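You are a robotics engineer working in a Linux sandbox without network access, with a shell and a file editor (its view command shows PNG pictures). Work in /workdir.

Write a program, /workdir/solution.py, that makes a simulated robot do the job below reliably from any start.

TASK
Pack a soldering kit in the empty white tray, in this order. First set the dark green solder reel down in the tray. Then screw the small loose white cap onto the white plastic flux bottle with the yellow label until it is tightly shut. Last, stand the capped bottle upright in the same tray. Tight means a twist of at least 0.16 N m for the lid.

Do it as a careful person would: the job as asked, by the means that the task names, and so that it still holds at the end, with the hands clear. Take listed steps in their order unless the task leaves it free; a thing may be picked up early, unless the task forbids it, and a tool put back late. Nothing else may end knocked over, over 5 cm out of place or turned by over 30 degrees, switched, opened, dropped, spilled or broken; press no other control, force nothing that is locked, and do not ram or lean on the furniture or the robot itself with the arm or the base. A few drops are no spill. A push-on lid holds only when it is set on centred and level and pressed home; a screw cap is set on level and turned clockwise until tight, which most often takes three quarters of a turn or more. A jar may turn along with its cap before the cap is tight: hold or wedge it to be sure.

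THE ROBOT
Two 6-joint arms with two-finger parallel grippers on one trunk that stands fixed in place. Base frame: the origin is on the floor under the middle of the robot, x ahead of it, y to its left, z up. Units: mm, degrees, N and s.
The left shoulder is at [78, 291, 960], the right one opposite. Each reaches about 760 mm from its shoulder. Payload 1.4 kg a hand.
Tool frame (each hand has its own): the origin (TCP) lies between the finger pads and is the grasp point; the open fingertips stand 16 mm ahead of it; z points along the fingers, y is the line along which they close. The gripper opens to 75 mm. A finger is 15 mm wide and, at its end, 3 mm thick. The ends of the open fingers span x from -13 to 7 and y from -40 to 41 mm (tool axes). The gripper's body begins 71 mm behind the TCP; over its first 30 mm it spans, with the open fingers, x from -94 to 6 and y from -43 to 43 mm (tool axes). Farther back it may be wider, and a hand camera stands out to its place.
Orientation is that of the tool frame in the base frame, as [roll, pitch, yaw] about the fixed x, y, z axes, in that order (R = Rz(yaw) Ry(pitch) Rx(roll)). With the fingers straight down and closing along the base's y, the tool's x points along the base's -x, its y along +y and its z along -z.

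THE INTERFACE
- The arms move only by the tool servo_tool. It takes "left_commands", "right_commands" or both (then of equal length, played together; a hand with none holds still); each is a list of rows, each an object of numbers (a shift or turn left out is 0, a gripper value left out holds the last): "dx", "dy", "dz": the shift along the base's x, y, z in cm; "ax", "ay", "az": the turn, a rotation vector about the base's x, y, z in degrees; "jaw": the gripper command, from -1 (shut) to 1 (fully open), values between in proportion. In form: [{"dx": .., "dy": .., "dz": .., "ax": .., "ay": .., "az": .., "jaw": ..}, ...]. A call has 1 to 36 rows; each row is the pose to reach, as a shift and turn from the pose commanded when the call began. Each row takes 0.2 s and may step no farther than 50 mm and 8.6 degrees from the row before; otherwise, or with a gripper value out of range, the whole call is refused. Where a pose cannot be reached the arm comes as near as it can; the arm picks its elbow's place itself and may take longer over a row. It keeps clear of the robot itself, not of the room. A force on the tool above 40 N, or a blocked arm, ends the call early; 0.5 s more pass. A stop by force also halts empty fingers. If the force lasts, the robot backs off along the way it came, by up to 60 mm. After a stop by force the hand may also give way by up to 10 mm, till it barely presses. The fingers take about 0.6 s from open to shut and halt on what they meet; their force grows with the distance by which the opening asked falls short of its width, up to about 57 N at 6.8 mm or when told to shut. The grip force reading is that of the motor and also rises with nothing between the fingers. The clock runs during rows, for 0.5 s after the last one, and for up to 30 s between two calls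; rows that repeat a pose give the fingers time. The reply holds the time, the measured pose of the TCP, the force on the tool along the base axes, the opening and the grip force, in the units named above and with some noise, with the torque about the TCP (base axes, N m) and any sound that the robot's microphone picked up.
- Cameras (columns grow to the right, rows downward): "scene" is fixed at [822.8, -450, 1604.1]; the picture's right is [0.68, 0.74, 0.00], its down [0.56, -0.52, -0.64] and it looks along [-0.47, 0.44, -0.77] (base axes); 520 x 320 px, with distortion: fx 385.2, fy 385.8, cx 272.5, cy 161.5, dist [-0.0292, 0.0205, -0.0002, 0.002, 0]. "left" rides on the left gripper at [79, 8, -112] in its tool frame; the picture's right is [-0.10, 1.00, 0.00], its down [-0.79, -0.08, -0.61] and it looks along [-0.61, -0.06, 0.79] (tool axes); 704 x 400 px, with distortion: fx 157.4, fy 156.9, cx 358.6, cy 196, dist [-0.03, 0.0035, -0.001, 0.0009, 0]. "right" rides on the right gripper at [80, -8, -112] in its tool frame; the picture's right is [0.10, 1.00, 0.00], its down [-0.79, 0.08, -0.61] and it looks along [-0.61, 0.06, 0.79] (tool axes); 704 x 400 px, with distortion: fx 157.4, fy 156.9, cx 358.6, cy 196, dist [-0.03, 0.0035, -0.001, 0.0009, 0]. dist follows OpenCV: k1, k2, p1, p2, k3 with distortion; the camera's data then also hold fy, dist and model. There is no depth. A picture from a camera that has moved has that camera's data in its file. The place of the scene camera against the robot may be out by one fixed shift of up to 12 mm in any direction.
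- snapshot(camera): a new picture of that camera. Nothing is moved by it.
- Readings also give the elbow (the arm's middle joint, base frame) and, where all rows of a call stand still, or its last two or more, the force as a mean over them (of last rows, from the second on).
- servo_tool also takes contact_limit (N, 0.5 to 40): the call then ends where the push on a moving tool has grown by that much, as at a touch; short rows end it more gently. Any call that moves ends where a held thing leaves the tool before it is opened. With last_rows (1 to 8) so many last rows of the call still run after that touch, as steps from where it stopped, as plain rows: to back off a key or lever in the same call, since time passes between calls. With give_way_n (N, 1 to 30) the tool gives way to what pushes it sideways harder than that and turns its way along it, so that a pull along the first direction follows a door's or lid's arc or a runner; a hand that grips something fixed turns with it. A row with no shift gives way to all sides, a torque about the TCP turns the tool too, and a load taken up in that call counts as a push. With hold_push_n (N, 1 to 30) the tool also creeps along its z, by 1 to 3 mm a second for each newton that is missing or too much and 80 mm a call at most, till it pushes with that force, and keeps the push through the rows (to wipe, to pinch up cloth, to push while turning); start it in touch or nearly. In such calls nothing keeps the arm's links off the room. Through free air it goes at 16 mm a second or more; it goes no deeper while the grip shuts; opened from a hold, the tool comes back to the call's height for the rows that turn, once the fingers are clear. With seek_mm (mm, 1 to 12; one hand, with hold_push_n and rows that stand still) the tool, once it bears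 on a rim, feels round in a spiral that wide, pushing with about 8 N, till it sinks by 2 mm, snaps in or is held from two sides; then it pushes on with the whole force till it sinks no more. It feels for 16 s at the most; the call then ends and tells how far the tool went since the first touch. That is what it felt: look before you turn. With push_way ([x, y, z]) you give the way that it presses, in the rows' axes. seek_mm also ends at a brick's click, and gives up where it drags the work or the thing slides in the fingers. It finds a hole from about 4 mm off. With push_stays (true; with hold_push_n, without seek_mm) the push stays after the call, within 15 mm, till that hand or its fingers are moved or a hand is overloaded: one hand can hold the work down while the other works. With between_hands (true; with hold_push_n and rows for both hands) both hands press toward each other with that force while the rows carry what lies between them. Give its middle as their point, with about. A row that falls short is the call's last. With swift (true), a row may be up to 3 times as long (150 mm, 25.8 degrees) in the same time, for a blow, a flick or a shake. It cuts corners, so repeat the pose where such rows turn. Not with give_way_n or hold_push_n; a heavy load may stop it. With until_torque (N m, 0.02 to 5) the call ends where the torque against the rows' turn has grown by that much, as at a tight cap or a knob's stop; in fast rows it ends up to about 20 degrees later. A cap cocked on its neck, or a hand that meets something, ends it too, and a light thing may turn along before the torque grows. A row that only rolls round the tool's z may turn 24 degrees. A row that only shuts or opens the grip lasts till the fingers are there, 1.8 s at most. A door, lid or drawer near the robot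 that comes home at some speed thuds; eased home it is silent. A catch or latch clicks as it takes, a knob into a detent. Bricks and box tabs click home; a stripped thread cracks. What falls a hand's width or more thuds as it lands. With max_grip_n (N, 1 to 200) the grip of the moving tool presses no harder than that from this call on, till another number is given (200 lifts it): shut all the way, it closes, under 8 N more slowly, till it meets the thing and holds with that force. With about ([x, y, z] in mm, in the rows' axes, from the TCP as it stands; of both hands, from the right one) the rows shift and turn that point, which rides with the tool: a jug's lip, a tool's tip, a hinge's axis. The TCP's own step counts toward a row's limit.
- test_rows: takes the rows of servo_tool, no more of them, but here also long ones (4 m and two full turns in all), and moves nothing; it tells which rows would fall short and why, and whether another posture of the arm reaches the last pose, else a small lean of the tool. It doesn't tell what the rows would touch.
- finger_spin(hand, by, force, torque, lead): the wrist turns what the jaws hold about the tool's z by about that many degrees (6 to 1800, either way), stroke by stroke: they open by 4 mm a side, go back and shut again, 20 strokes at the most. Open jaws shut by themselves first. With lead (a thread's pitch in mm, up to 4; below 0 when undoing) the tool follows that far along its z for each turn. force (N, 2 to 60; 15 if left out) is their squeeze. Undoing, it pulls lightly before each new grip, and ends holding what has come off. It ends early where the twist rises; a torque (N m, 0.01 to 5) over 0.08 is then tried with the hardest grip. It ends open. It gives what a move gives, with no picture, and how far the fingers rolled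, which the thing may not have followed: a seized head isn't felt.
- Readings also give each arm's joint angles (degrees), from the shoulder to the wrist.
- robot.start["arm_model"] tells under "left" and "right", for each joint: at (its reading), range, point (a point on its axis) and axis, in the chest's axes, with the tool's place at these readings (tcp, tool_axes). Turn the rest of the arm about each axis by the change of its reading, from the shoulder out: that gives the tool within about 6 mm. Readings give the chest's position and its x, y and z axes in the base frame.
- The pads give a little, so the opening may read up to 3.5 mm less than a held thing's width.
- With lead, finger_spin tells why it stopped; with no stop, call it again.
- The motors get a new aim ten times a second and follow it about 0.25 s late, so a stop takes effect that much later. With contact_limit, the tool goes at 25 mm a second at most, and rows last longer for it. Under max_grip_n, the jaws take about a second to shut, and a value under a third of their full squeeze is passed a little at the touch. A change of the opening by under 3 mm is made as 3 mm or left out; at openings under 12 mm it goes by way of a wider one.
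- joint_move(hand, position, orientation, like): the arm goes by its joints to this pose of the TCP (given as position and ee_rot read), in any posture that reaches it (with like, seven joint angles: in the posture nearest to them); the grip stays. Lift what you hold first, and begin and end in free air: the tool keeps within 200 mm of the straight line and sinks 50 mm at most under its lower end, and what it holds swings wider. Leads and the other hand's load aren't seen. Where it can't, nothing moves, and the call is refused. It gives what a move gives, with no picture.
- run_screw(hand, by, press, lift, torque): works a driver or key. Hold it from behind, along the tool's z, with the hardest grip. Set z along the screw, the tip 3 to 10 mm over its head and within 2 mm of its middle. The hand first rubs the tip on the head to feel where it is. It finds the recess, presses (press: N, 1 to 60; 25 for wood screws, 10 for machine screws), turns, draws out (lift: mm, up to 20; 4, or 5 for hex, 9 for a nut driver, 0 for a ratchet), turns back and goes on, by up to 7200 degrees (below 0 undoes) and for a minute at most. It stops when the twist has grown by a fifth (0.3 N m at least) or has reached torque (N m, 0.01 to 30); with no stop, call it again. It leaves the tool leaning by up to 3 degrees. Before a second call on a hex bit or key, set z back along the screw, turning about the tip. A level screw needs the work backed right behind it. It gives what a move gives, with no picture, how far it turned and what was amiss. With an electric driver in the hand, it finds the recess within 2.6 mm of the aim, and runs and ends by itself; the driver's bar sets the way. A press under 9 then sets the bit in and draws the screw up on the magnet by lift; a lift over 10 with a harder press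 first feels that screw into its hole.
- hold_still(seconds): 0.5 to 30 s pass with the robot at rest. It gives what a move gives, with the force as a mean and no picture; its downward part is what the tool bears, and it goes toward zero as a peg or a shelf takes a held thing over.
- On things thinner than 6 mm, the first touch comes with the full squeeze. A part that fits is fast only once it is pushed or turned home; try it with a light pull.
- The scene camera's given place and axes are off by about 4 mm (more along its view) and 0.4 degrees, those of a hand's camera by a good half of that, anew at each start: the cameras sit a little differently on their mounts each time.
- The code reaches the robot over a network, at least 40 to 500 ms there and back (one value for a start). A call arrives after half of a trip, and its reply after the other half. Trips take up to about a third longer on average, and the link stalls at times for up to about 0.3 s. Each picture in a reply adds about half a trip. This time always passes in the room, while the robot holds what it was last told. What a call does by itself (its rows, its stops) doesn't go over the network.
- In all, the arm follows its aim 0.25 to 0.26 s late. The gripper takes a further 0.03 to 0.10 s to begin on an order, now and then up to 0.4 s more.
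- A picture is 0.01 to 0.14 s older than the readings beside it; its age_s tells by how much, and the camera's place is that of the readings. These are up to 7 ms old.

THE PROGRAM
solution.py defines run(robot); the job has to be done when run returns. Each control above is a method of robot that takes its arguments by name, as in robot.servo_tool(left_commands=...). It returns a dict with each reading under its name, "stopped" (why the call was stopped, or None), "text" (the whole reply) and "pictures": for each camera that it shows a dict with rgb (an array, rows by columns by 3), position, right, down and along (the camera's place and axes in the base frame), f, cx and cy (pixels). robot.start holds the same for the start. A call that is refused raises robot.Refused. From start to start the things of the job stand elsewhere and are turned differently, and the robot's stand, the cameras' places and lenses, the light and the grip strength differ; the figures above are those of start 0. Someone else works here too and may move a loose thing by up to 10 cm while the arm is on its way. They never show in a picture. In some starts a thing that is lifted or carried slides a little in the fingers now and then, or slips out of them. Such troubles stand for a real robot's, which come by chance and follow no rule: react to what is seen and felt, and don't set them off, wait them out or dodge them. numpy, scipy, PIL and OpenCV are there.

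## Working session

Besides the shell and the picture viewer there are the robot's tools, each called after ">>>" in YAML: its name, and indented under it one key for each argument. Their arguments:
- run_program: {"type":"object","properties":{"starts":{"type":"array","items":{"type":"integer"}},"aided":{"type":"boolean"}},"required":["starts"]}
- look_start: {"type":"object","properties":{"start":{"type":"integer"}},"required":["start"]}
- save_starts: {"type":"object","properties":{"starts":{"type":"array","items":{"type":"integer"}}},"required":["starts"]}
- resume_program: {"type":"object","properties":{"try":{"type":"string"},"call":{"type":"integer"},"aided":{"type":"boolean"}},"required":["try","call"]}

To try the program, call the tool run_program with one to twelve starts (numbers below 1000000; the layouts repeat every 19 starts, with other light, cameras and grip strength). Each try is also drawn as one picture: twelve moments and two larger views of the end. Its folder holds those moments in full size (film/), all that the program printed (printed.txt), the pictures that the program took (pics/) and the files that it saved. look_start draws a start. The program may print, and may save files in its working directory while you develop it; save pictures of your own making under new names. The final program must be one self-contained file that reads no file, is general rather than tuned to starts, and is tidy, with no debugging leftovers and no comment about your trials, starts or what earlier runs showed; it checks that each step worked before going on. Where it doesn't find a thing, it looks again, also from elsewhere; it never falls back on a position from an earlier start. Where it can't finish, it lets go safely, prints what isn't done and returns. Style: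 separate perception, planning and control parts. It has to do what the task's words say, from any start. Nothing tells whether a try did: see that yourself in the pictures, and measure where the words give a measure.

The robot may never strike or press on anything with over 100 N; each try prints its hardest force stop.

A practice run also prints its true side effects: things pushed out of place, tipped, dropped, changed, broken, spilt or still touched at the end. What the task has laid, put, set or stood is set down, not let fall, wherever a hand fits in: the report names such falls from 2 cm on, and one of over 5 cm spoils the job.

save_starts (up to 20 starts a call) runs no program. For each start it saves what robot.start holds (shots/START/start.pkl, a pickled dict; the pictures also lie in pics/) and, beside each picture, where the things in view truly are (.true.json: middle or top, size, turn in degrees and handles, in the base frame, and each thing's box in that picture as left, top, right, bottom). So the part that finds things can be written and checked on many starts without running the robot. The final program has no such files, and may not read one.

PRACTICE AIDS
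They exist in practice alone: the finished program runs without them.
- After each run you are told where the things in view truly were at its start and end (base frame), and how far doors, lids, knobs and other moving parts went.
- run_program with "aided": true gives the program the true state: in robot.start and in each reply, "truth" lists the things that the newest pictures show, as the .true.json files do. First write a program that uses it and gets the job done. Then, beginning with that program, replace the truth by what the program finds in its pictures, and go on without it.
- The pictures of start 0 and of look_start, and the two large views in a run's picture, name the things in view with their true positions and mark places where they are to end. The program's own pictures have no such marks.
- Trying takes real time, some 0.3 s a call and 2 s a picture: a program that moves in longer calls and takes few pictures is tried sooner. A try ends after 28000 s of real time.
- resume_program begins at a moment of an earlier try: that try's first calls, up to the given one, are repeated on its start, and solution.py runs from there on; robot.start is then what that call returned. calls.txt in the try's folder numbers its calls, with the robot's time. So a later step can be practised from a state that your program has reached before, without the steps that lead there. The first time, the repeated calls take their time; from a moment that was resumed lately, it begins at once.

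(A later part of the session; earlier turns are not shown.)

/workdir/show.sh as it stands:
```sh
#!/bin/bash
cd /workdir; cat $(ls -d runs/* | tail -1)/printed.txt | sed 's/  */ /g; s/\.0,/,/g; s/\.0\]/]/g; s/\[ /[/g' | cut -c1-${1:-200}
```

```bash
        self.transfer(kind, lambda: tray_spots(kind, self.places))
        if self.places[kind].at[2] <= BENCH_Z:
            raise Setback(f"the {kind.name} stands beside the tray")

    # ---- Capping the bottle ----------------------------------------------------------

    def make_capping_room(self, bottle):
        """Moves the bottle, if it can't be capped where it stands."""
        if plan_capping(self.left, self.right, self.places[bottle].at, self.places, 1.5) is not None:
            return
        spots = bench_spots(bottle, self.places[bottle].at, self.places, self.edge)
        spots = (spot for spot in spots if level_distance(spot, self.left.kinematics.base) < 450.0)
        spot = next((spot for spot in spots if plan_capping(self.left, self.right, spot, self.places, 4.5) is not None), None)
        if spot is None:
            raise Setback("there is no place to cap the bottle")
        self.transfer(bottle, lambda: [spot])

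    def take_cap(self):
        def plan():
            load = grip_on(CAP, *CAP.grips[0], self.places[CAP].at)
            azimuth = grip_azimuth(self.left, load, load.origin, Obstacles(self.places, [CAP]))
            return None if azimuth is None else (self.left, load, azimuth)

        if plan() is None:
            spots = bench_spots(CAP, self.left.kinematics.base + [380.0, -50.0, 0.0], self.places, self.edge)[:5]
            self.transfer(CAP, lambda: spots)
        self.take(CAP, plan)

    def seat_cap(self):
        """Lines the held cap up over the neck and sets it on."""
        arm = self.left
        arm.move(arm.pose.shifted(20.0 * UP), 8.0)
        self.tracker.look(arm)
        for _ in range(4):
            aimed = self.places[BOTTLE].at
            azimuth = arm.heading_to(aimed) + STROKE[0]
            self.travel(arm, arm.load.hand_for(aimed + (BOTTLE.height + CAP_HOVER) * UP, azimuth))
            at = self.locate(arm, BOTTLE)
            if level_distance(at, aimed) > 12.0:
                if plan_capping(self.left, self.right, at, self.places, 1.5) is None:
                    raise Setback("the bottle has been moved out of reach")
                continue
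            arm.settle(arm.load.hand_for(at + (BOTTLE.height + 10.0) * UP, azimuth))
            at = self.locate(arm, BOTTLE)
            arm.settle(arm.load.hand_for(at + (BOTTLE.height + 4.0) * UP, azimuth), 0.7)
            seated = arm.load.hand_for(at + CAP_SEAT * UP, azimuth)
            arm.move(seated, 2.0)
            arm.follow([seated] * 5, SCREW_PUSH / 2)
            if arm.pose.at[2] < seated.at[2] + 5.0:
                return at
            arm.follow([seated] * 3)
            arm.move(seated.shifted(25.0 * UP), 6.0)
        raise Setback("the cap won't go onto the neck")

    def screw(self, at):
        """One clockwise stroke with the bottle standing on the bench."""
        arm = self.left
        cap = Load(CAP, arm.load.pose, at)
        poses = [cap.hand_for(at + CAP_SEAT * UP, arm.heading_to(at) + swing) for swing in np.linspace(*STROKE, 25)]
        arm.follow([poses[0]] * 3, SCREW_PUSH)
        arm.follow(poses, SCREW_PUSH)
        arm.follow([poses[-1]] * 4)

    def grip_cap(self, azimuth):
        """Takes a new grip on the cap that sits on the bottle."""
        arm = self.left
        at = self.places[CAPPED].at
        cap = grip_on(CAP, *CAP.grips[0], at)
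        if np.linalg.norm(arm.pose.at - cap.hand_for(at + CAP_SEAT * UP, azimuth).at) > 8.0:
            arm.open(CAP_OPENING)
            self.travel(arm, cap.hand_for(at + (CAP_SEAT + hover_rise(cap)) * UP, azimuth))
            at = self.locate(arm, CAPPED)
        arm.settle(cap.hand_for(at + CAP_SEAT * UP, azimuth), 2.0, 12.0)
        at = self.locate(arm, CAPPED)
        arm.settle(cap.hand_for(at + CAP_SEAT * UP, azimuth))
        arm.close_on(CAP)
        arm.load = Load(CAP, arm.pose.inverse() * Pose(at + CAP_SEAT * UP), at)
        return at

    def release_cap(self):
        arm = self.left
        self.tracker.note(CAPPED, arm.pose.outward(arm.load.pose.at))
        arm.open(CAP_OPENING)

    def tighten(self):
        """Lifts the bottle by its cap, holds its body with the other hand and twists. Returns whether it is tight."""
        left, right = self.arms
        azimuth = plan_capping(left, right, self.places[CAPPED].at, self.places, 0.5)
        if azimuth is None:
            raise Setback("there is no room for the holding hand")
        at = self.grip_cap(azimuth + LAST_TWIST[0])
        raised = at + HOLD_LIFT * UP
        right.open()
        self.travel(right, hold_pose(raised, azimuth, HOLD_RUN))
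        self.locate(right, CAPPED)
        unloaded = left.sag.copy()
        cap = left.load
        left.settle(cap.hand_for(raised + CAP_SEAT * UP, azimuth + LAST_TWIST[0]), 1.5, 6.0)
        self.tracker.note(CAPPED)
        for back in (HOLD_RUN / 2, 0.0):
            sighting = sight(self.tracker.view(right), CAPPED, Pose(raised), 8.0, 4.0)
            if sighting is None:
                raise Setback("the bottle hasn't come up with its cap")
            right.settle(hold_pose(sighting.pose.at, azimuth, back), 1.5, 10.0)
        right.close_on(CAPPED)

        axis, tight = left.pose.outward(cap.pose.at), False
        right_rest, left_rest = right.twist, left.twist
        for first in np.arange(*LAST_TWIST, -6.0):
            left.follow([cap.hand_for(axis, azimuth + first - step) for step in (2.0, 4.0, 6.0, 6.0)])
            right.read(left.reply)
            tight = min(left.twist - left_rest - 0.1, right_rest - right.twist) > TIGHT
            if tight:
                break
        left.move(left.pose)
        right.open()
        right.move(hold_pose(sighting.pose.at, azimuth, HOLD_RUN))
        left.move(cap.hand_for(at + CAP_SEAT * UP, azimuth_of(left.pose)), 4.0)
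        left.sag = unloaded
        left.follow([cap.hand_for(at + CAP_SEAT * UP, azimuth_of(left.pose))] * 3, 2.0)
        left.follow([left.pose] * 2)
        self.release_cap()
        return tight

    def cap_bottle(self):
        if BOTTLE in self.tracker.kinds:
            self.find(BOTTLE, CAP, TRAY)
            self.make_capping_room(BOTTLE)
            self.take_cap()
            self.screw(self.seat_cap())
            self.tracker.kinds = [TRAY, CAPPED, REEL]
            self.tracker.note(BOTTLE)
            self.release_cap()
        else:
            self.find(CAPPED, TRAY)
            self.make_capping_room(CAPPED)
        for _ in range(3):
            self.screw(self.grip_cap(self.left.heading_to(self.places[CAPPED].at) + STROKE[0]))
            self.release_cap()
            if self.tighten():
                self.left.move(self.left.pose.shifted(28.0 * UP), 10.0)
                self.park(self.left)
                return
        raise Setback("the cap doesn't get tight")

    # ---- The whole job ---------------------------------------------------------------

    def recover(self):
        for arm in self.arms:
            arm.open()
            arm.move(arm.pose.shifted(40.0 * UP))
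        for arm in self.arms:
            self.park(arm)
        self.tracker.look()

    def work(self):
        """Does the steps in their order. Returns those that aren't done."""
        steps = [("set the reel down in the tray", lambda: self.pack(REEL)),
                 ("screw the cap tightly onto the bottle", self.cap_bottle),
                 ("stand the capped bottle in the tray", lambda: self.pack(CAPPED))]
        self.survey()
        for number, (name, step) in enumerate(steps):
            for _ in range(ATTEMPTS):
                try:
                    step()
                    break
                except Setback as setback:
                    print(f"While trying to {name}: {setback}.")
                    self.recover()
            else:
                return [name for name, _ in steps[number:]]
        for arm in self.arms:
            self.park(arm)
        return []


def run(robot):
    undone = Packer(robot).work()
    print("Not done: " + "; ".join(undone) + "." if undone else "The kit is packed.")
EOF
cat > dev/trace.py <<'EOF'

# ---------------- development tracing ----------------
import pickle, sys, traceback, time
np.set_printoptions(suppress=True, precision=1, linewidth=200)
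NAMES={'tray':'parts tray','reel':'solder reel','cap':'lid','bottle':'flux bottle','capped bottle':'flux bottle'}
DEV=dict(truth={},views=[],clock=0,depth=0,last={})
STOP_AT_SETBACK=False
def say(*a): print(f"{DEV['clock']:6.1f}",' '*DEV['depth'],*a)
def true_foot(name):
    t=DEV['truth'].get(NAMES[name])
    if t: return np.array([t['centre'][0],t['centre'][1],t['foot_top_z'][0]])
class Spy:
    def __init__(s,r): s.r=r; s.start=r.start; s.Refused=r.Refused; s.n=0; s.eat(r.start)
    def eat(s,rep):
        DEV['clock']=rep.get('clock',DEV['clock'])
        for t in rep.get('truth',[]) or []:
            n=t['name']
            if n in NAMES.values():
                DEV['truth'][n]=t; o=DEV['last'].get(n)
                if o is None or np.linalg.norm(np.subtract(o['centre'],t['centre']))>4 or abs(o['tilt']-t['tilt'])>3:
                    if o is not None: say(f'   * call {s.n}',n,t['centre'],'tilt',t['tilt'],'yaw',t['yaw'])
                    DEV['last'][n]=t
        txt=[l for l in rep.get('text','').split('\n') if l and not l.startswith(('left_','right_','chest','clock','left joints','right joints'))]
        if txt and 'left_position' in rep and s.n: say(f'   ! call {s.n}',txt)
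    def __getattr__(s,k):
        def f(**kw):
            s.n+=1; rep=getattr(s.r,k)(**kw); s.eat(rep); DEV['n']=s.n; return rep
        return f
def wrap(cls,name,show=None):
    f=getattr(cls,name)
    def g(self,*a,**k):
        say(name,*[getattr(x,'name',getattr(x,'side',None)) or (x.at if isinstance(x,Pose) else x if isinstance(x,(np.ndarray,float)) else '') for x in a],f"[{DEV.get('n')}]"); DEV['depth']+=1
        try: r=f(self,*a,**k)
        finally: DEV['depth']-=1
        if show: show(self,a,r)
        return r
    setattr(cls,name,g)
for n in [n for n in vars(Packer) if not n.startswith('_') and n not in('other','lookouts','locate','work','park','find')]: wrap(Packer,n)
wrap(Arm,'close_on',lambda s,a,r:say('  width',s.opening,'sag',s.sag))
_view=Tracker.view
def view(self,arm=None,picture=None):
    v=_view(self,arm,picture)
    DEV['views'].append(dict(n=DEV.get('n',0),cam=arm.side if arm else 'scene',png=cv2.imencode('.png',v.rgb)[1],pose=(v.pose.at,v.pose.axes),focal=v.focal,centre=v.centre,lens=v.lens,truth=dict(DEV['truth']),
        hands=[(a.side,a.pose.at,a.pose.axes,a.opening,a.load and (a.load.kind.name,a.load.pose.at.copy(),a.load.pose.axes)) for a in self.arms],places={k.name:(p.at,p.axes) for k,p in self.places.items()},kinds=[k.name for k in self.kinds],doubt=arm.calibration.doubt(arm.joints) if arm else None))
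    return v
Tracker.view=view
_look=Tracker.look
def look(self,arm=None,picture=None):
    seen=_look(self,arm,picture); o=[]
    for k in seen:
        t=true_foot(k.name); p=(arm.pose*arm.load.pose).at if arm and arm.load and arm.load.kind is k else self.places[k].at
        o.append(f"{k.name}{np.round(p-t,1) if t is not None else np.round(p)}")
    say('look',len(DEV['views'])-1,arm.side if arm else 'scene',*o,(f'| load {arm.load.pose.at} tilt {arm.load.tilt:.1f} sag {arm.sag}' if arm and arm.load else ''))
    return seen
Tracker.look=look
_follow=Arm.follow
def follow(self,poses,push=0.0):
    _follow(self,poses,push); T=DEV['truth']
    if self.load and self.load.kind is CAP and self.pose.at[2]>870 and (push or P.right.opening<60) and 'lid' in T:
        say('   cap',self.pose.at-poses[-1].at,'az',round(azimuth_of(self.pose)),'rel',(T['lid']['yaw']-T['flux bottle']['yaw'])%360,np.subtract(T['lid']['centre'],T['flux bottle']['centre']),'Mz',self.twist,self.reply['right_moment'][2])
    elif self.load and self.load.kind is CAP and self.pose.at[2]>870 and (push or P.right.opening<60):
        say('   cap',self.pose.at-poses[-1].at,'az',round(azimuth_of(self.pose)),'Mz',self.twist,self.reply['right_moment'][2])
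Arm.follow=follow
_init=Packer.__init__
def init(self,robot):
    global P; P=self; _init(self,robot)
Packer.__init__=init
_run=run
def run(robot):
    try: _run(Spy(robot))
    except Exception: traceback.print_exc(file=sys.stdout)
    finally:
        pickle.dump(DEV['views'],open('views.pkl','wb'))
        say('edge',P.edge,'offsets',P.left.calibration.state[:9],P.right.calibration.state[:9],'cpu',round(time.process_time()))
EOF
cat > build.sh <<'EOF'
#!/bin/bash
cd /workdir; if [ "$1" = final ]; then cat src/p*.py > solution.py; else cat src/p*.py dev/trace.py > solution.py; fi; python3 -c "import runpy;runpy.run_path('solution.py')"
EOF
chmod +x build.sh; sed -i 's/^ATTEMPTS = 6/ATTEMPTS = 2/' src/p5_task.py; ./build.sh
```

```text
(no output)
```

>>> run_program:
  starts: [0]
  aided: true

```text
start 0: the program ran to its end; ended at 70 s after 51 calls; force stops 0; side effects: none; picture: runs/014_start0/film.png
truly, at the start (base frame, mm): solder reel middle [483.0, -223.0, 772.0], turned 173.0 degrees; parts tray middle [512.0, -75.0, 765.0], turned 81.0 degrees; flux bottle middle [423.0, 121.0, 814.0], turned -31.0 degrees; lid middle [432.0, 270.0, 758.0], turned -90.0 degrees; calibration plate middle [657.0, 95.0, 757.0], turned -86.0 degrees
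truly, at the end (base frame, mm): solder reel middle [463.0, -313.0, 772.0], turned 170.0 degrees; parts tray middle [512.0, -75.0, 765.0], turned 81.0 degrees; flux bottle middle [423.0, 121.0, 814.0], turned -31.0 degrees; lid middle [432.0, 270.0, 758.0], turned -90.0 degrees
truly, parts that move: inspect button slides from 0 (shut) to 3 (open) mm: -0 at the start, -0 to -0 on the way, -0 at the end; tester hood turns from 0 (shut) to 92 (open) degrees: -0 at the start, -0 to -0 on the way, -0 at the end; test button slides from 0 (shut) to 3 (open) mm: -0 at the start, -0 to -0 on the way, -0 at the end; tool drawer slides from 0 (shut) to 380 (open) mm: 0 at the start, 0 to 0 on the way, 0 at the end; spares drawer slides from 0 (shut) to 380 (open) mm: 0 at the start, 0 to 0 on the way, 0 at the end
0.0   look 3 right tray[14.1  0.1  0. ] bottle[ 6.9 -1.4  0. ] cap[ 5.6 -5.6  0. ] 
   0.0   travel left [400. 200. 970.] [None]
   4.5   look 4 left tray[-4.1  5.1  0. ] bottle[-1.1 -0.5  0. ] reel[-2.2  3.5  0. ] cap[-1.3 -1.4  0. ] 
   4.5   travel left [350. 350. 960.] [2]
   7.8   look 5 left cap[-3.5  0.8  0. ] 
   7.8   travel left [ 270.  380. 1000.] [4]
  10.3   look 6 left tray[-6.3  0.2  0. ] bottle[-1.6 -2.1  0. ] reel[-2.5  0.4  0. ] cap[-1.6 -1.6  0. ] 
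  10.3   travel right [ 400. -200.  970.] [6]
  14.4   look 7 right tray[ 8.5 -7.   0. ] bottle[12.1 -2.4  0. ] reel[11.5  0.4  0. ] cap[11.7 -3.6  0. ] 
  14.4   travel right [ 350. -350.  960.] [8]
  18.0   look 8 right tray[ 5.4 -3.5  0. ] reel[6.2 0.1 0. ] 
  18.0   travel right [ 270. -380. 1000.] [10]
  20.3   look 9 right tray[15.1 -2.1  0. ] bottle[7.4 0.7 0. ] cap[ 6.8 -2.2  0. ] 
  20.3  pack reel [12]
  20.3   transfer reel  [12]
  20.3    take reel  [12]
  21.9     travel right [ 489.2 -222.9  824. ] [13]
  26.3         * call 14 solder reel [463.0, -313.0, 772.0] tilt 0 yaw 170.0
  26.3     look 10 right tray[8.8 1.  0. ] bottle[14.4 11.   0. ] reel[12.2  1.5  0. ] 
  28.1     travel right [ 475.2 -311.5  824. ] [16]
  30.1     look 11 right tray[8.7 0.7 0. ] reel[10.  -0.2  0. ] 
  32.9     look 12 right tray[13.2  4.2  0. ] reel[10.   0.7  0. ] 
  35.4     look 13 right tray[ 9.1 -2.4  0. ] 
While trying to set the reel down in the tray: the reel is no longer where it was.
  35.4  recover [25]
  40.2   travel right [ 270. -380. 1000.] [29]
  44.9   look 14 scene tray[ 6.1 13.7  0. ] bottle[ 8.8 11.2  0. ] reel[8.5 9.7 0. ] cap[ 9.3 11.   0. ] 
  44.9  pack reel [31]
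  44.9   transfer reel  [31]
  44.9    take reel  [31]
  46.3     travel right [ 471.5 -303.3  824. ] [32]
  50.9     look 15 right tray[7.3 4.1 0. ] reel[9.6 2.4 0. ] 
  54.5     look 16 right tray[13.   2.8  0. ] reel[9.3 0.2 0. ] 
  58.7     look 17 right tray[ 7.1 -1.   0. ] 
While trying to set the reel down in the tray: the reel is no longer where it was.
  58.7  recover [44]
  63.5   travel left [ 270.  380. 1000.] [48]
  65.7   travel right [ 270. -380. 1000.] [49]
  70.3   look 18 scene tray[ 5.4 13.2  0. ] bottle[ 8.  10.8  0. ] reel[7.8 9.9 0. ] cap[ 8.6 10.5  0. ] 
Not done: set the reel down in the tray; screw the cap tightly onto the bottle; stand the capped bottle in the tray.
  70.3  edge 380.0 offsets [ 0.3 -0.2 -0.2  0.1  0.6  0.6 -0.9  0.1 -0.3] [-0.1 -0.8  0.5 -1.6 -0.   0.8 -0.8  0.1 -2.5] cpu 9
```

```bash
cd /workdir; ./show.sh 220
```

```text
 0.0 survey [None]
 0.0 look 1 scene tray[6.9 13.3 0. ] bottle[9.7 10.5 0. ] reel[8.6 9.5 0. ] cap[10.4 10.3 0. ] 
 0.0 look 2 left tray[11.9 -1.4 0. ] bottle[-0.1 -0.4 0. ] reel[-1.1 2.4 0. ] 
 0.0 look 3 right tray[14.1 0.1 0. ] bottle[6.9 -1.4 0. ] cap[5.6 -5.6 0. ] 
 0.0 travel left [400. 200. 970.] [None]
 4.5 look 4 left tray[-4.1 5.1 0. ] bottle[-1.1 -0.5 0. ] reel[-2.2 3.5 0. ] cap[-1.3 -1.4 0. ] 
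 4.5 travel left [350. 350. 960.] [2]
 7.8 look 5 left cap[-3.5 0.8 0. ] 
 7.8 travel left [270. 380. 1000.] [4]
 10.3 look 6 left tray[-6.3 0.2 0. ] bottle[-1.6 -2.1 0. ] reel[-2.5 0.4 0. ] cap[-1.6 -1.6 0. ] 
 10.3 travel right [400. -200. 970.] [6]
 14.4 look 7 right tray[8.5 -7. 0. ] bottle[12.1 -2.4 0. ] reel[11.5 0.4 0. ] cap[11.7 -3.6 0. ] 
 14.4 travel right [350. -350. 960.] [8]
 18.0 look 8 right tray[5.4 -3.5 0. ] reel[6.2 0.1 0. ] 
 18.0 travel right [270. -380. 1000.] [10]
 20.3 look 9 right tray[15.1 -2.1 0. ] bottle[7.4 0.7 0. ] cap[6.8 -2.2 0. ] 
 20.3 pack reel [12]
 20.3 transfer reel [12]
 20.3 take reel [12]
 21.9 travel right [489.2 -222.9 824. ] [13]
 26.3 * call 14 solder reel [463, -313, 772] tilt 0 yaw 170.0
 26.3 look 10 right tray[8.8 1. 0. ] bottle[14.4 11. 0. ] reel[12.2 1.5 0. ] 
 28.1 travel right [475.2 -311.5 824. ] [16]
 30.1 look 11 right tray[8.7 0.7 0. ] reel[10. -0.2 0. ] 
 32.9 look 12 right tray[13.2 4.2 0. ] reel[10. 0.7 0. ] 
 35.4 look 13 right tray[9.1 -2.4 0. ] 
While trying to set the reel down in the tray: the reel is no longer where it was.
 35.4 recover [25]
 40.2 travel right [270. -380. 1000.] [29]
 44.9 look 14 scene tray[6.1 13.7 0. ] bottle[8.8 11.2 0. ] reel[8.5 9.7 0. ] cap[9.3 11. 0. ] 
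 44.9 pack reel [31]
 44.9 transfer reel [31]
 44.9 take reel [31]
 46.3 travel right [471.5 -303.3 824. ] [32]
 50.9 look 15 right tray[7.3 4.1 0. ] reel[9.6 2.4 0. ] 
 54.5 look 16 right tray[13. 2.8 0. ] reel[9.3 0.2 0. ] 
 58.7 look 17 right tray[7.1 -1. 0. ] 
While trying to set the reel down in the tray: the reel is no longer where it was.
 58.7 recover [44]
 63.5 travel left [270. 380. 1000.] [48]
 65.7 travel right [270. -380. 1000.] [49]
 70.3 look 18 scene tray[5.4 13.2 0. ] bottle[8. 10.8 0. ] reel[7.8 9.9 0. ] cap[8.6 10.5 0. ] 
Not done: set the reel down in the tray; screw the cap tightly onto the bottle; stand the capped bottle in the tray.
 70.3 edge 380.0 offsets [0.3 -0.2 -0.2 0.1 0.6 0.6 -0.9 0.1 -0.3] [-0.1 -0.8 0.5 -1.6 -0. 0.8 -0.8 0.1 -2.5] cpu 9
```

```bash
cd /workdir && ls -la . src dev runs | head -100 && wc -l src/*.py && cat src/p0_head.py
```

```text
.:
total 116
drwxr-xr-x 10 agent agent  4096 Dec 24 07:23 .
drwxr-xr-x 22 root  root   4096 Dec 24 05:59 ..
-rwxr-xr-x  1 agent agent   187 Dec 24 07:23 build.sh
drwxr-xr-x  2 agent agent  4096 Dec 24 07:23 dev
drwxr-xr-x  2 agent agent  4096 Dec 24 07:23 old
drwxr-xr-x  2 agent agent  4096 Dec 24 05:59 pics
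drwxr-xr-x 18 agent agent  4096 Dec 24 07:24 runs
drwxr-xr-x 21 agent agent  4096 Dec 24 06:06 shots
-rwxr-xr-x  1 agent agent   141 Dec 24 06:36 show.sh
-rw-r--r--  1 agent agent 69379 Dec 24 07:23 solution.py
drwxr-xr-x  2 agent agent  4096 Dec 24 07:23 src
drwxr-xr-x  3 agent agent  4096 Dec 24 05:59 start0
drwxr-xr-x  2 agent agent  4096 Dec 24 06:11 view

dev:
total 127820
drwxr-xr-x  2 agent agent     4096 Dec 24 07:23 .
drwxr-xr-x 10 agent agent     4096 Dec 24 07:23 ..
-rw-r--r--  1 agent agent 65373473 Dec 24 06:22 003_start12.pkl
-rw-r--r--  1 agent agent 65373351 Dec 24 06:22 003_start8.pkl
-rw-r--r--  1 agent agent      656 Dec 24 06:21 an1.py
-rw-r--r--  1 agent agent     3273 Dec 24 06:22 an2.py
-rw-r--r--  1 agent agent     1643 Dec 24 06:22 an3.py
-rw-r--r--  1 agent agent      724 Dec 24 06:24 an4.py
-rw-r--r--  1 agent agent      819 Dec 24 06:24 an5.py
-rw-r--r--  1 agent agent     1228 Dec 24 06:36 an6.py
-rw-r--r--  1 agent agent     1532 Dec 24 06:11 common.py
-rw-r--r--  1 agent agent      632 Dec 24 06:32 crop.py
-rw-r--r--  1 agent agent     1160 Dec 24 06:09 crops.py
-rw-r--r--  1 agent agent     1807 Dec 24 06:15 exp1.py
-rw-r--r--  1 agent agent     4169 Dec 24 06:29 exp2.py
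-rw-r--r--  1 agent agent     1060 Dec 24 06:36 exp3.py
-rw-r--r--  1 agent agent     1446 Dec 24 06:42 exp4.py
-rw-r--r--  1 agent agent     1486 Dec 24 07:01 exp5.py
-rw-r--r--  1 agent agent     1188 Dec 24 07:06 exp6.py
-rw-r--r--  1 agent agent     1441 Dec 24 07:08 exp7.py
-rw-r--r--  1 agent agent      941 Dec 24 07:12 exp8.py
-rw-r--r--  1 agent agent     4310 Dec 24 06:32 exp_base.py
-rw-r--r--  1 agent agent     1161 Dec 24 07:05 geo.py
-rw-r--r--  1 agent agent     1464 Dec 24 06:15 kin.py
-rw-r--r--  1 agent agent     1097 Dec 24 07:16 lay.py
-rw-r--r--  1 agent agent     3537 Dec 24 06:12 manh.py
-rw-r--r--  1 agent agent      878 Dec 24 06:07 overview.py
-rw-r--r--  1 agent agent     1126 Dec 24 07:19 prof.py
-rw-r--r--  1 agent agent      804 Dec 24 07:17 reach.py
-rw-r--r--  1 agent agent     1896 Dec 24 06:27 t_perc.py
-rw-r--r--  1 agent agent     4391 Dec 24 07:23 trace.py
-rw-r--r--  1 agent agent      888 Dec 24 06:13 zoom.py

runs:
total 72
drwxr-xr-x 18 agent agent 4096 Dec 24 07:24 .
drwxr-xr-x 10 agent agent 4096 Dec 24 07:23 ..
drwxr-xr-x  4 agent agent 4096 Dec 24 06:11 002_start0
drwxr-xr-x  4 agent agent 4096 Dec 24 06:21 003_start12
drwxr-xr-x  4 agent agent 4096 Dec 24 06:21 003_start8
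drwxr-xr-x  4 agent agent 4096 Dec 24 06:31 004_start0
drwxr-xr-x  4 agent agent 4096 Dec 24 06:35 005_start0
drwxr-xr-x  4 agent agent 4096 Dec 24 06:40 006_start0
drwxr-xr-x  3 agent agent 4096 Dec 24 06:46 007_start0
drwxr-xr-x  4 agent agent 4096 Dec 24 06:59 008_start0
drwxr-xr-x  4 agent agent 4096 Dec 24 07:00 009_start0
drwxr-xr-x  4 agent agent 4096 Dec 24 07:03 010_start0
drwxr-xr-x  4 agent agent 4096 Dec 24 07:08 011_start0
drwxr-xr-x  4 agent agent 4096 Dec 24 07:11 012_start0
drwxr-xr-x  4 agent agent 4096 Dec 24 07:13 013_start0
drwxr-xr-x  4 agent agent 4096 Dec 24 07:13 013_start12
drwxr-xr-x  4 agent agent 4096 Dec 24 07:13 013_start8
drwxr-xr-x  4 agent agent 4096 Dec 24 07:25 014_start0

src:
total 84
drwxr-xr-x  2 agent agent  4096 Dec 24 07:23 .
drwxr-xr-x 10 agent agent  4096 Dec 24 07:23 ..
-rw-r--r--  1 agent agent  4694 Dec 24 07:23 p0_head.py
-rw-r--r--  1 agent agent 19757 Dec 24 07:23 p1_perception.py
-rw-r--r--  1 agent agent  9761 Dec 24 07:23 p2_model.py
-rw-r--r--  1 agent agent 10345 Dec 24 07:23 p3_planning.py
-rw-r--r--  1 agent agent  5954 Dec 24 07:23 p4_control.py
-rw-r--r--  1 agent agent 14477 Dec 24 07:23 p5_task.py
  138 src/p0_head.py
  396 src/p1_perception.py
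  205 src/p2_model.py
  203 src/p3_planning.py
  127 src/p4_control.py
  324 src/p5_task.py
 1393 total
"""Packs a soldering kit: reel into the tray, cap onto the flux bottle, bottle into the tray.

Lengths are in mm, angles in degrees, forces in N, all in the robot's base frame.
"""
from copy import copy
from dataclasses import dataclass, field
from itertools import chain, combinations, product

import cv2
import numpy as np
from scipy.ndimage import maximum_filter
from scipy.spatial import cKDTree
from scipy.spatial.transform import Rotation

# ======================================================================================
# The workplace and the parts of the kit
# ======================================================================================

BENCH_Z = 750.0
WORK_X = (270.0, 780.0)  # the part of the bench that the arms can serve
WORK_Y = (-600.0, 460.0)
EQUIPMENT_X, EQUIPMENT_Z = 620.0, 1000.0  # other equipment stands beyond this x, up to this height

TRAY_HALF = np.array([80.0, 110.0])
TRAY_TAPER = 5.0  # by how much its foot stands in from its rim
TRAY_FLOOR = 3.0

# Round shapes, as (radius, height over the foot).
BOTTLE_BODY = ((26.0, 0.0), (28.0, 3.0), (28.0, 76.0), (25.5, 84.0), (11.0, 106.0))
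BOTTLE_COLLAR = ((14.0, 109.0), (14.0, 112.0))
BOTTLE_NECK = ((11.0, 112.0), (11.0, 128.0))
BOTTLE_MOUTH = (9.7, 128.0)
BOTTLE_LABEL = ((28.0, 7.0), (28.0, 46.0))
CAP_SEAT = 117.0  # height of the cap's foot on the bottle, midway along the thread

JAW_OPEN = 75.0
FINGER_AHEAD = 16.0  # how far the fingertips stand ahead of the TCP
UP = np.array([0.0, 0.0, 1.0])


@dataclass(frozen=True)
class Kind:
    """A thing of the kit. Its place is always that of the middle of its foot."""
    name: str
    radius: float
    height: float
    grips: tuple = ()  # (tilt of the hand, height of the TCP over the foot), best first
    squeeze: float = 60.0


TRAY = Kind("tray", float(np.hypot(*TRAY_HALF)), 30.0)
REEL = Kind("reel", 32.0, 44.0, ((45, 26), (30, 26), (55, 28), (10, 26)))
CAP = Kind("cap", 14.0, 16.0, ((0, 20), (25, 20), (45, 20)), 40.0)
BOTTLE = Kind("bottle", 28.0, 128.0, ((55, 65), (45, 69), (35, 72)))
CAPPED = Kind("capped bottle", 28.0, CAP_SEAT + CAP.height, BOTTLE.grips)


class Setback(Exception):
    """A step has not worked out and has to be begun anew."""


def turn(vector):
    """Rotation matrix (or matrices) of a rotation vector."""
    return Rotation.from_rotvec(vector, degrees=True).as_matrix()


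def turn_vector(matrix):
    return Rotation.from_matrix(matrix).as_rotvec(degrees=True)


def unit(vectors):
    vectors = np.asarray(vectors, float)
    return vectors / np.maximum(np.linalg.norm(vectors, axis=-1, keepdims=True), 1e-9)


def level_distance(a, b):
    return float(np.hypot(a[0] - b[0], a[1] - b[1]))


def heading(vector):
    return float(np.degrees(np.arctan2(vector[1], vector[0])))


def rings(profile, count=48):
    """Points on the circles (radius, height) of a round thing that stands on the origin."""
    angles = np.arange(count) * 2 * np.pi / count
    return np.vstack([np.c_[r * np.cos(angles), r * np.sin(angles), np.full(count, z)] for r, z in profile])


def box(xs, ys, zs):
    return np.array(list(product(xs, ys, zs)), float)


@dataclass
class Pose:
    at: np.ndarray
    axes: np.ndarray = field(default_factory=lambda: np.eye(3))

    def outward(self, points):
        """Points given in this frame, in the parent frame."""
        return np.asarray(points, float) @ self.axes.T + self.at

    def inward(self, points):
        return (np.asarray(points, float) - self.at) @ self.axes

    def __mul__(self, other):
        return Pose(self.outward(other.at), self.axes @ other.axes)

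    def inverse(self):
        return Pose(-self.at @ self.axes, self.axes.T)

    def shifted(self, shift):
        return Pose(self.at + shift, self.axes)

    def turned(self, vector, about):
        rotation = turn(vector)
        return Pose(about + rotation @ (self.at - about), rotation @ self.axes)


def hand_parts(opening):
    """The gripper as convex bodies, by their corners in the tool's frame."""
    parts = [box((-94, 7), (-45, 45), (-60, -101)), box((-74, -14), (-30, 30), (-101, -180))]
    for side in (-1, 1):
        pad = side * opening / 2
        tip = box((-4, 7), (pad, pad + 3 * side), (FINGER_AHEAD,))
        knee = box((-45, 7), (pad, pad + 19 * side), (-32,))
        root = box((-94, 7), (pad, pad + 30 * side), (-52, -68))
        parts += [np.vstack([tip, knee]), np.vstack([knee, root])]
    return parts


def body(kind):
    """Points on the hull of a round thing, in its own frame."""
    if kind in (BOTTLE, CAPPED):
        return rings(BOTTLE_BODY + ((CAP.radius, kind.height),), 16)
    return rings(((kind.radius, 0.0), (kind.radius, kind.height)), 16)
```

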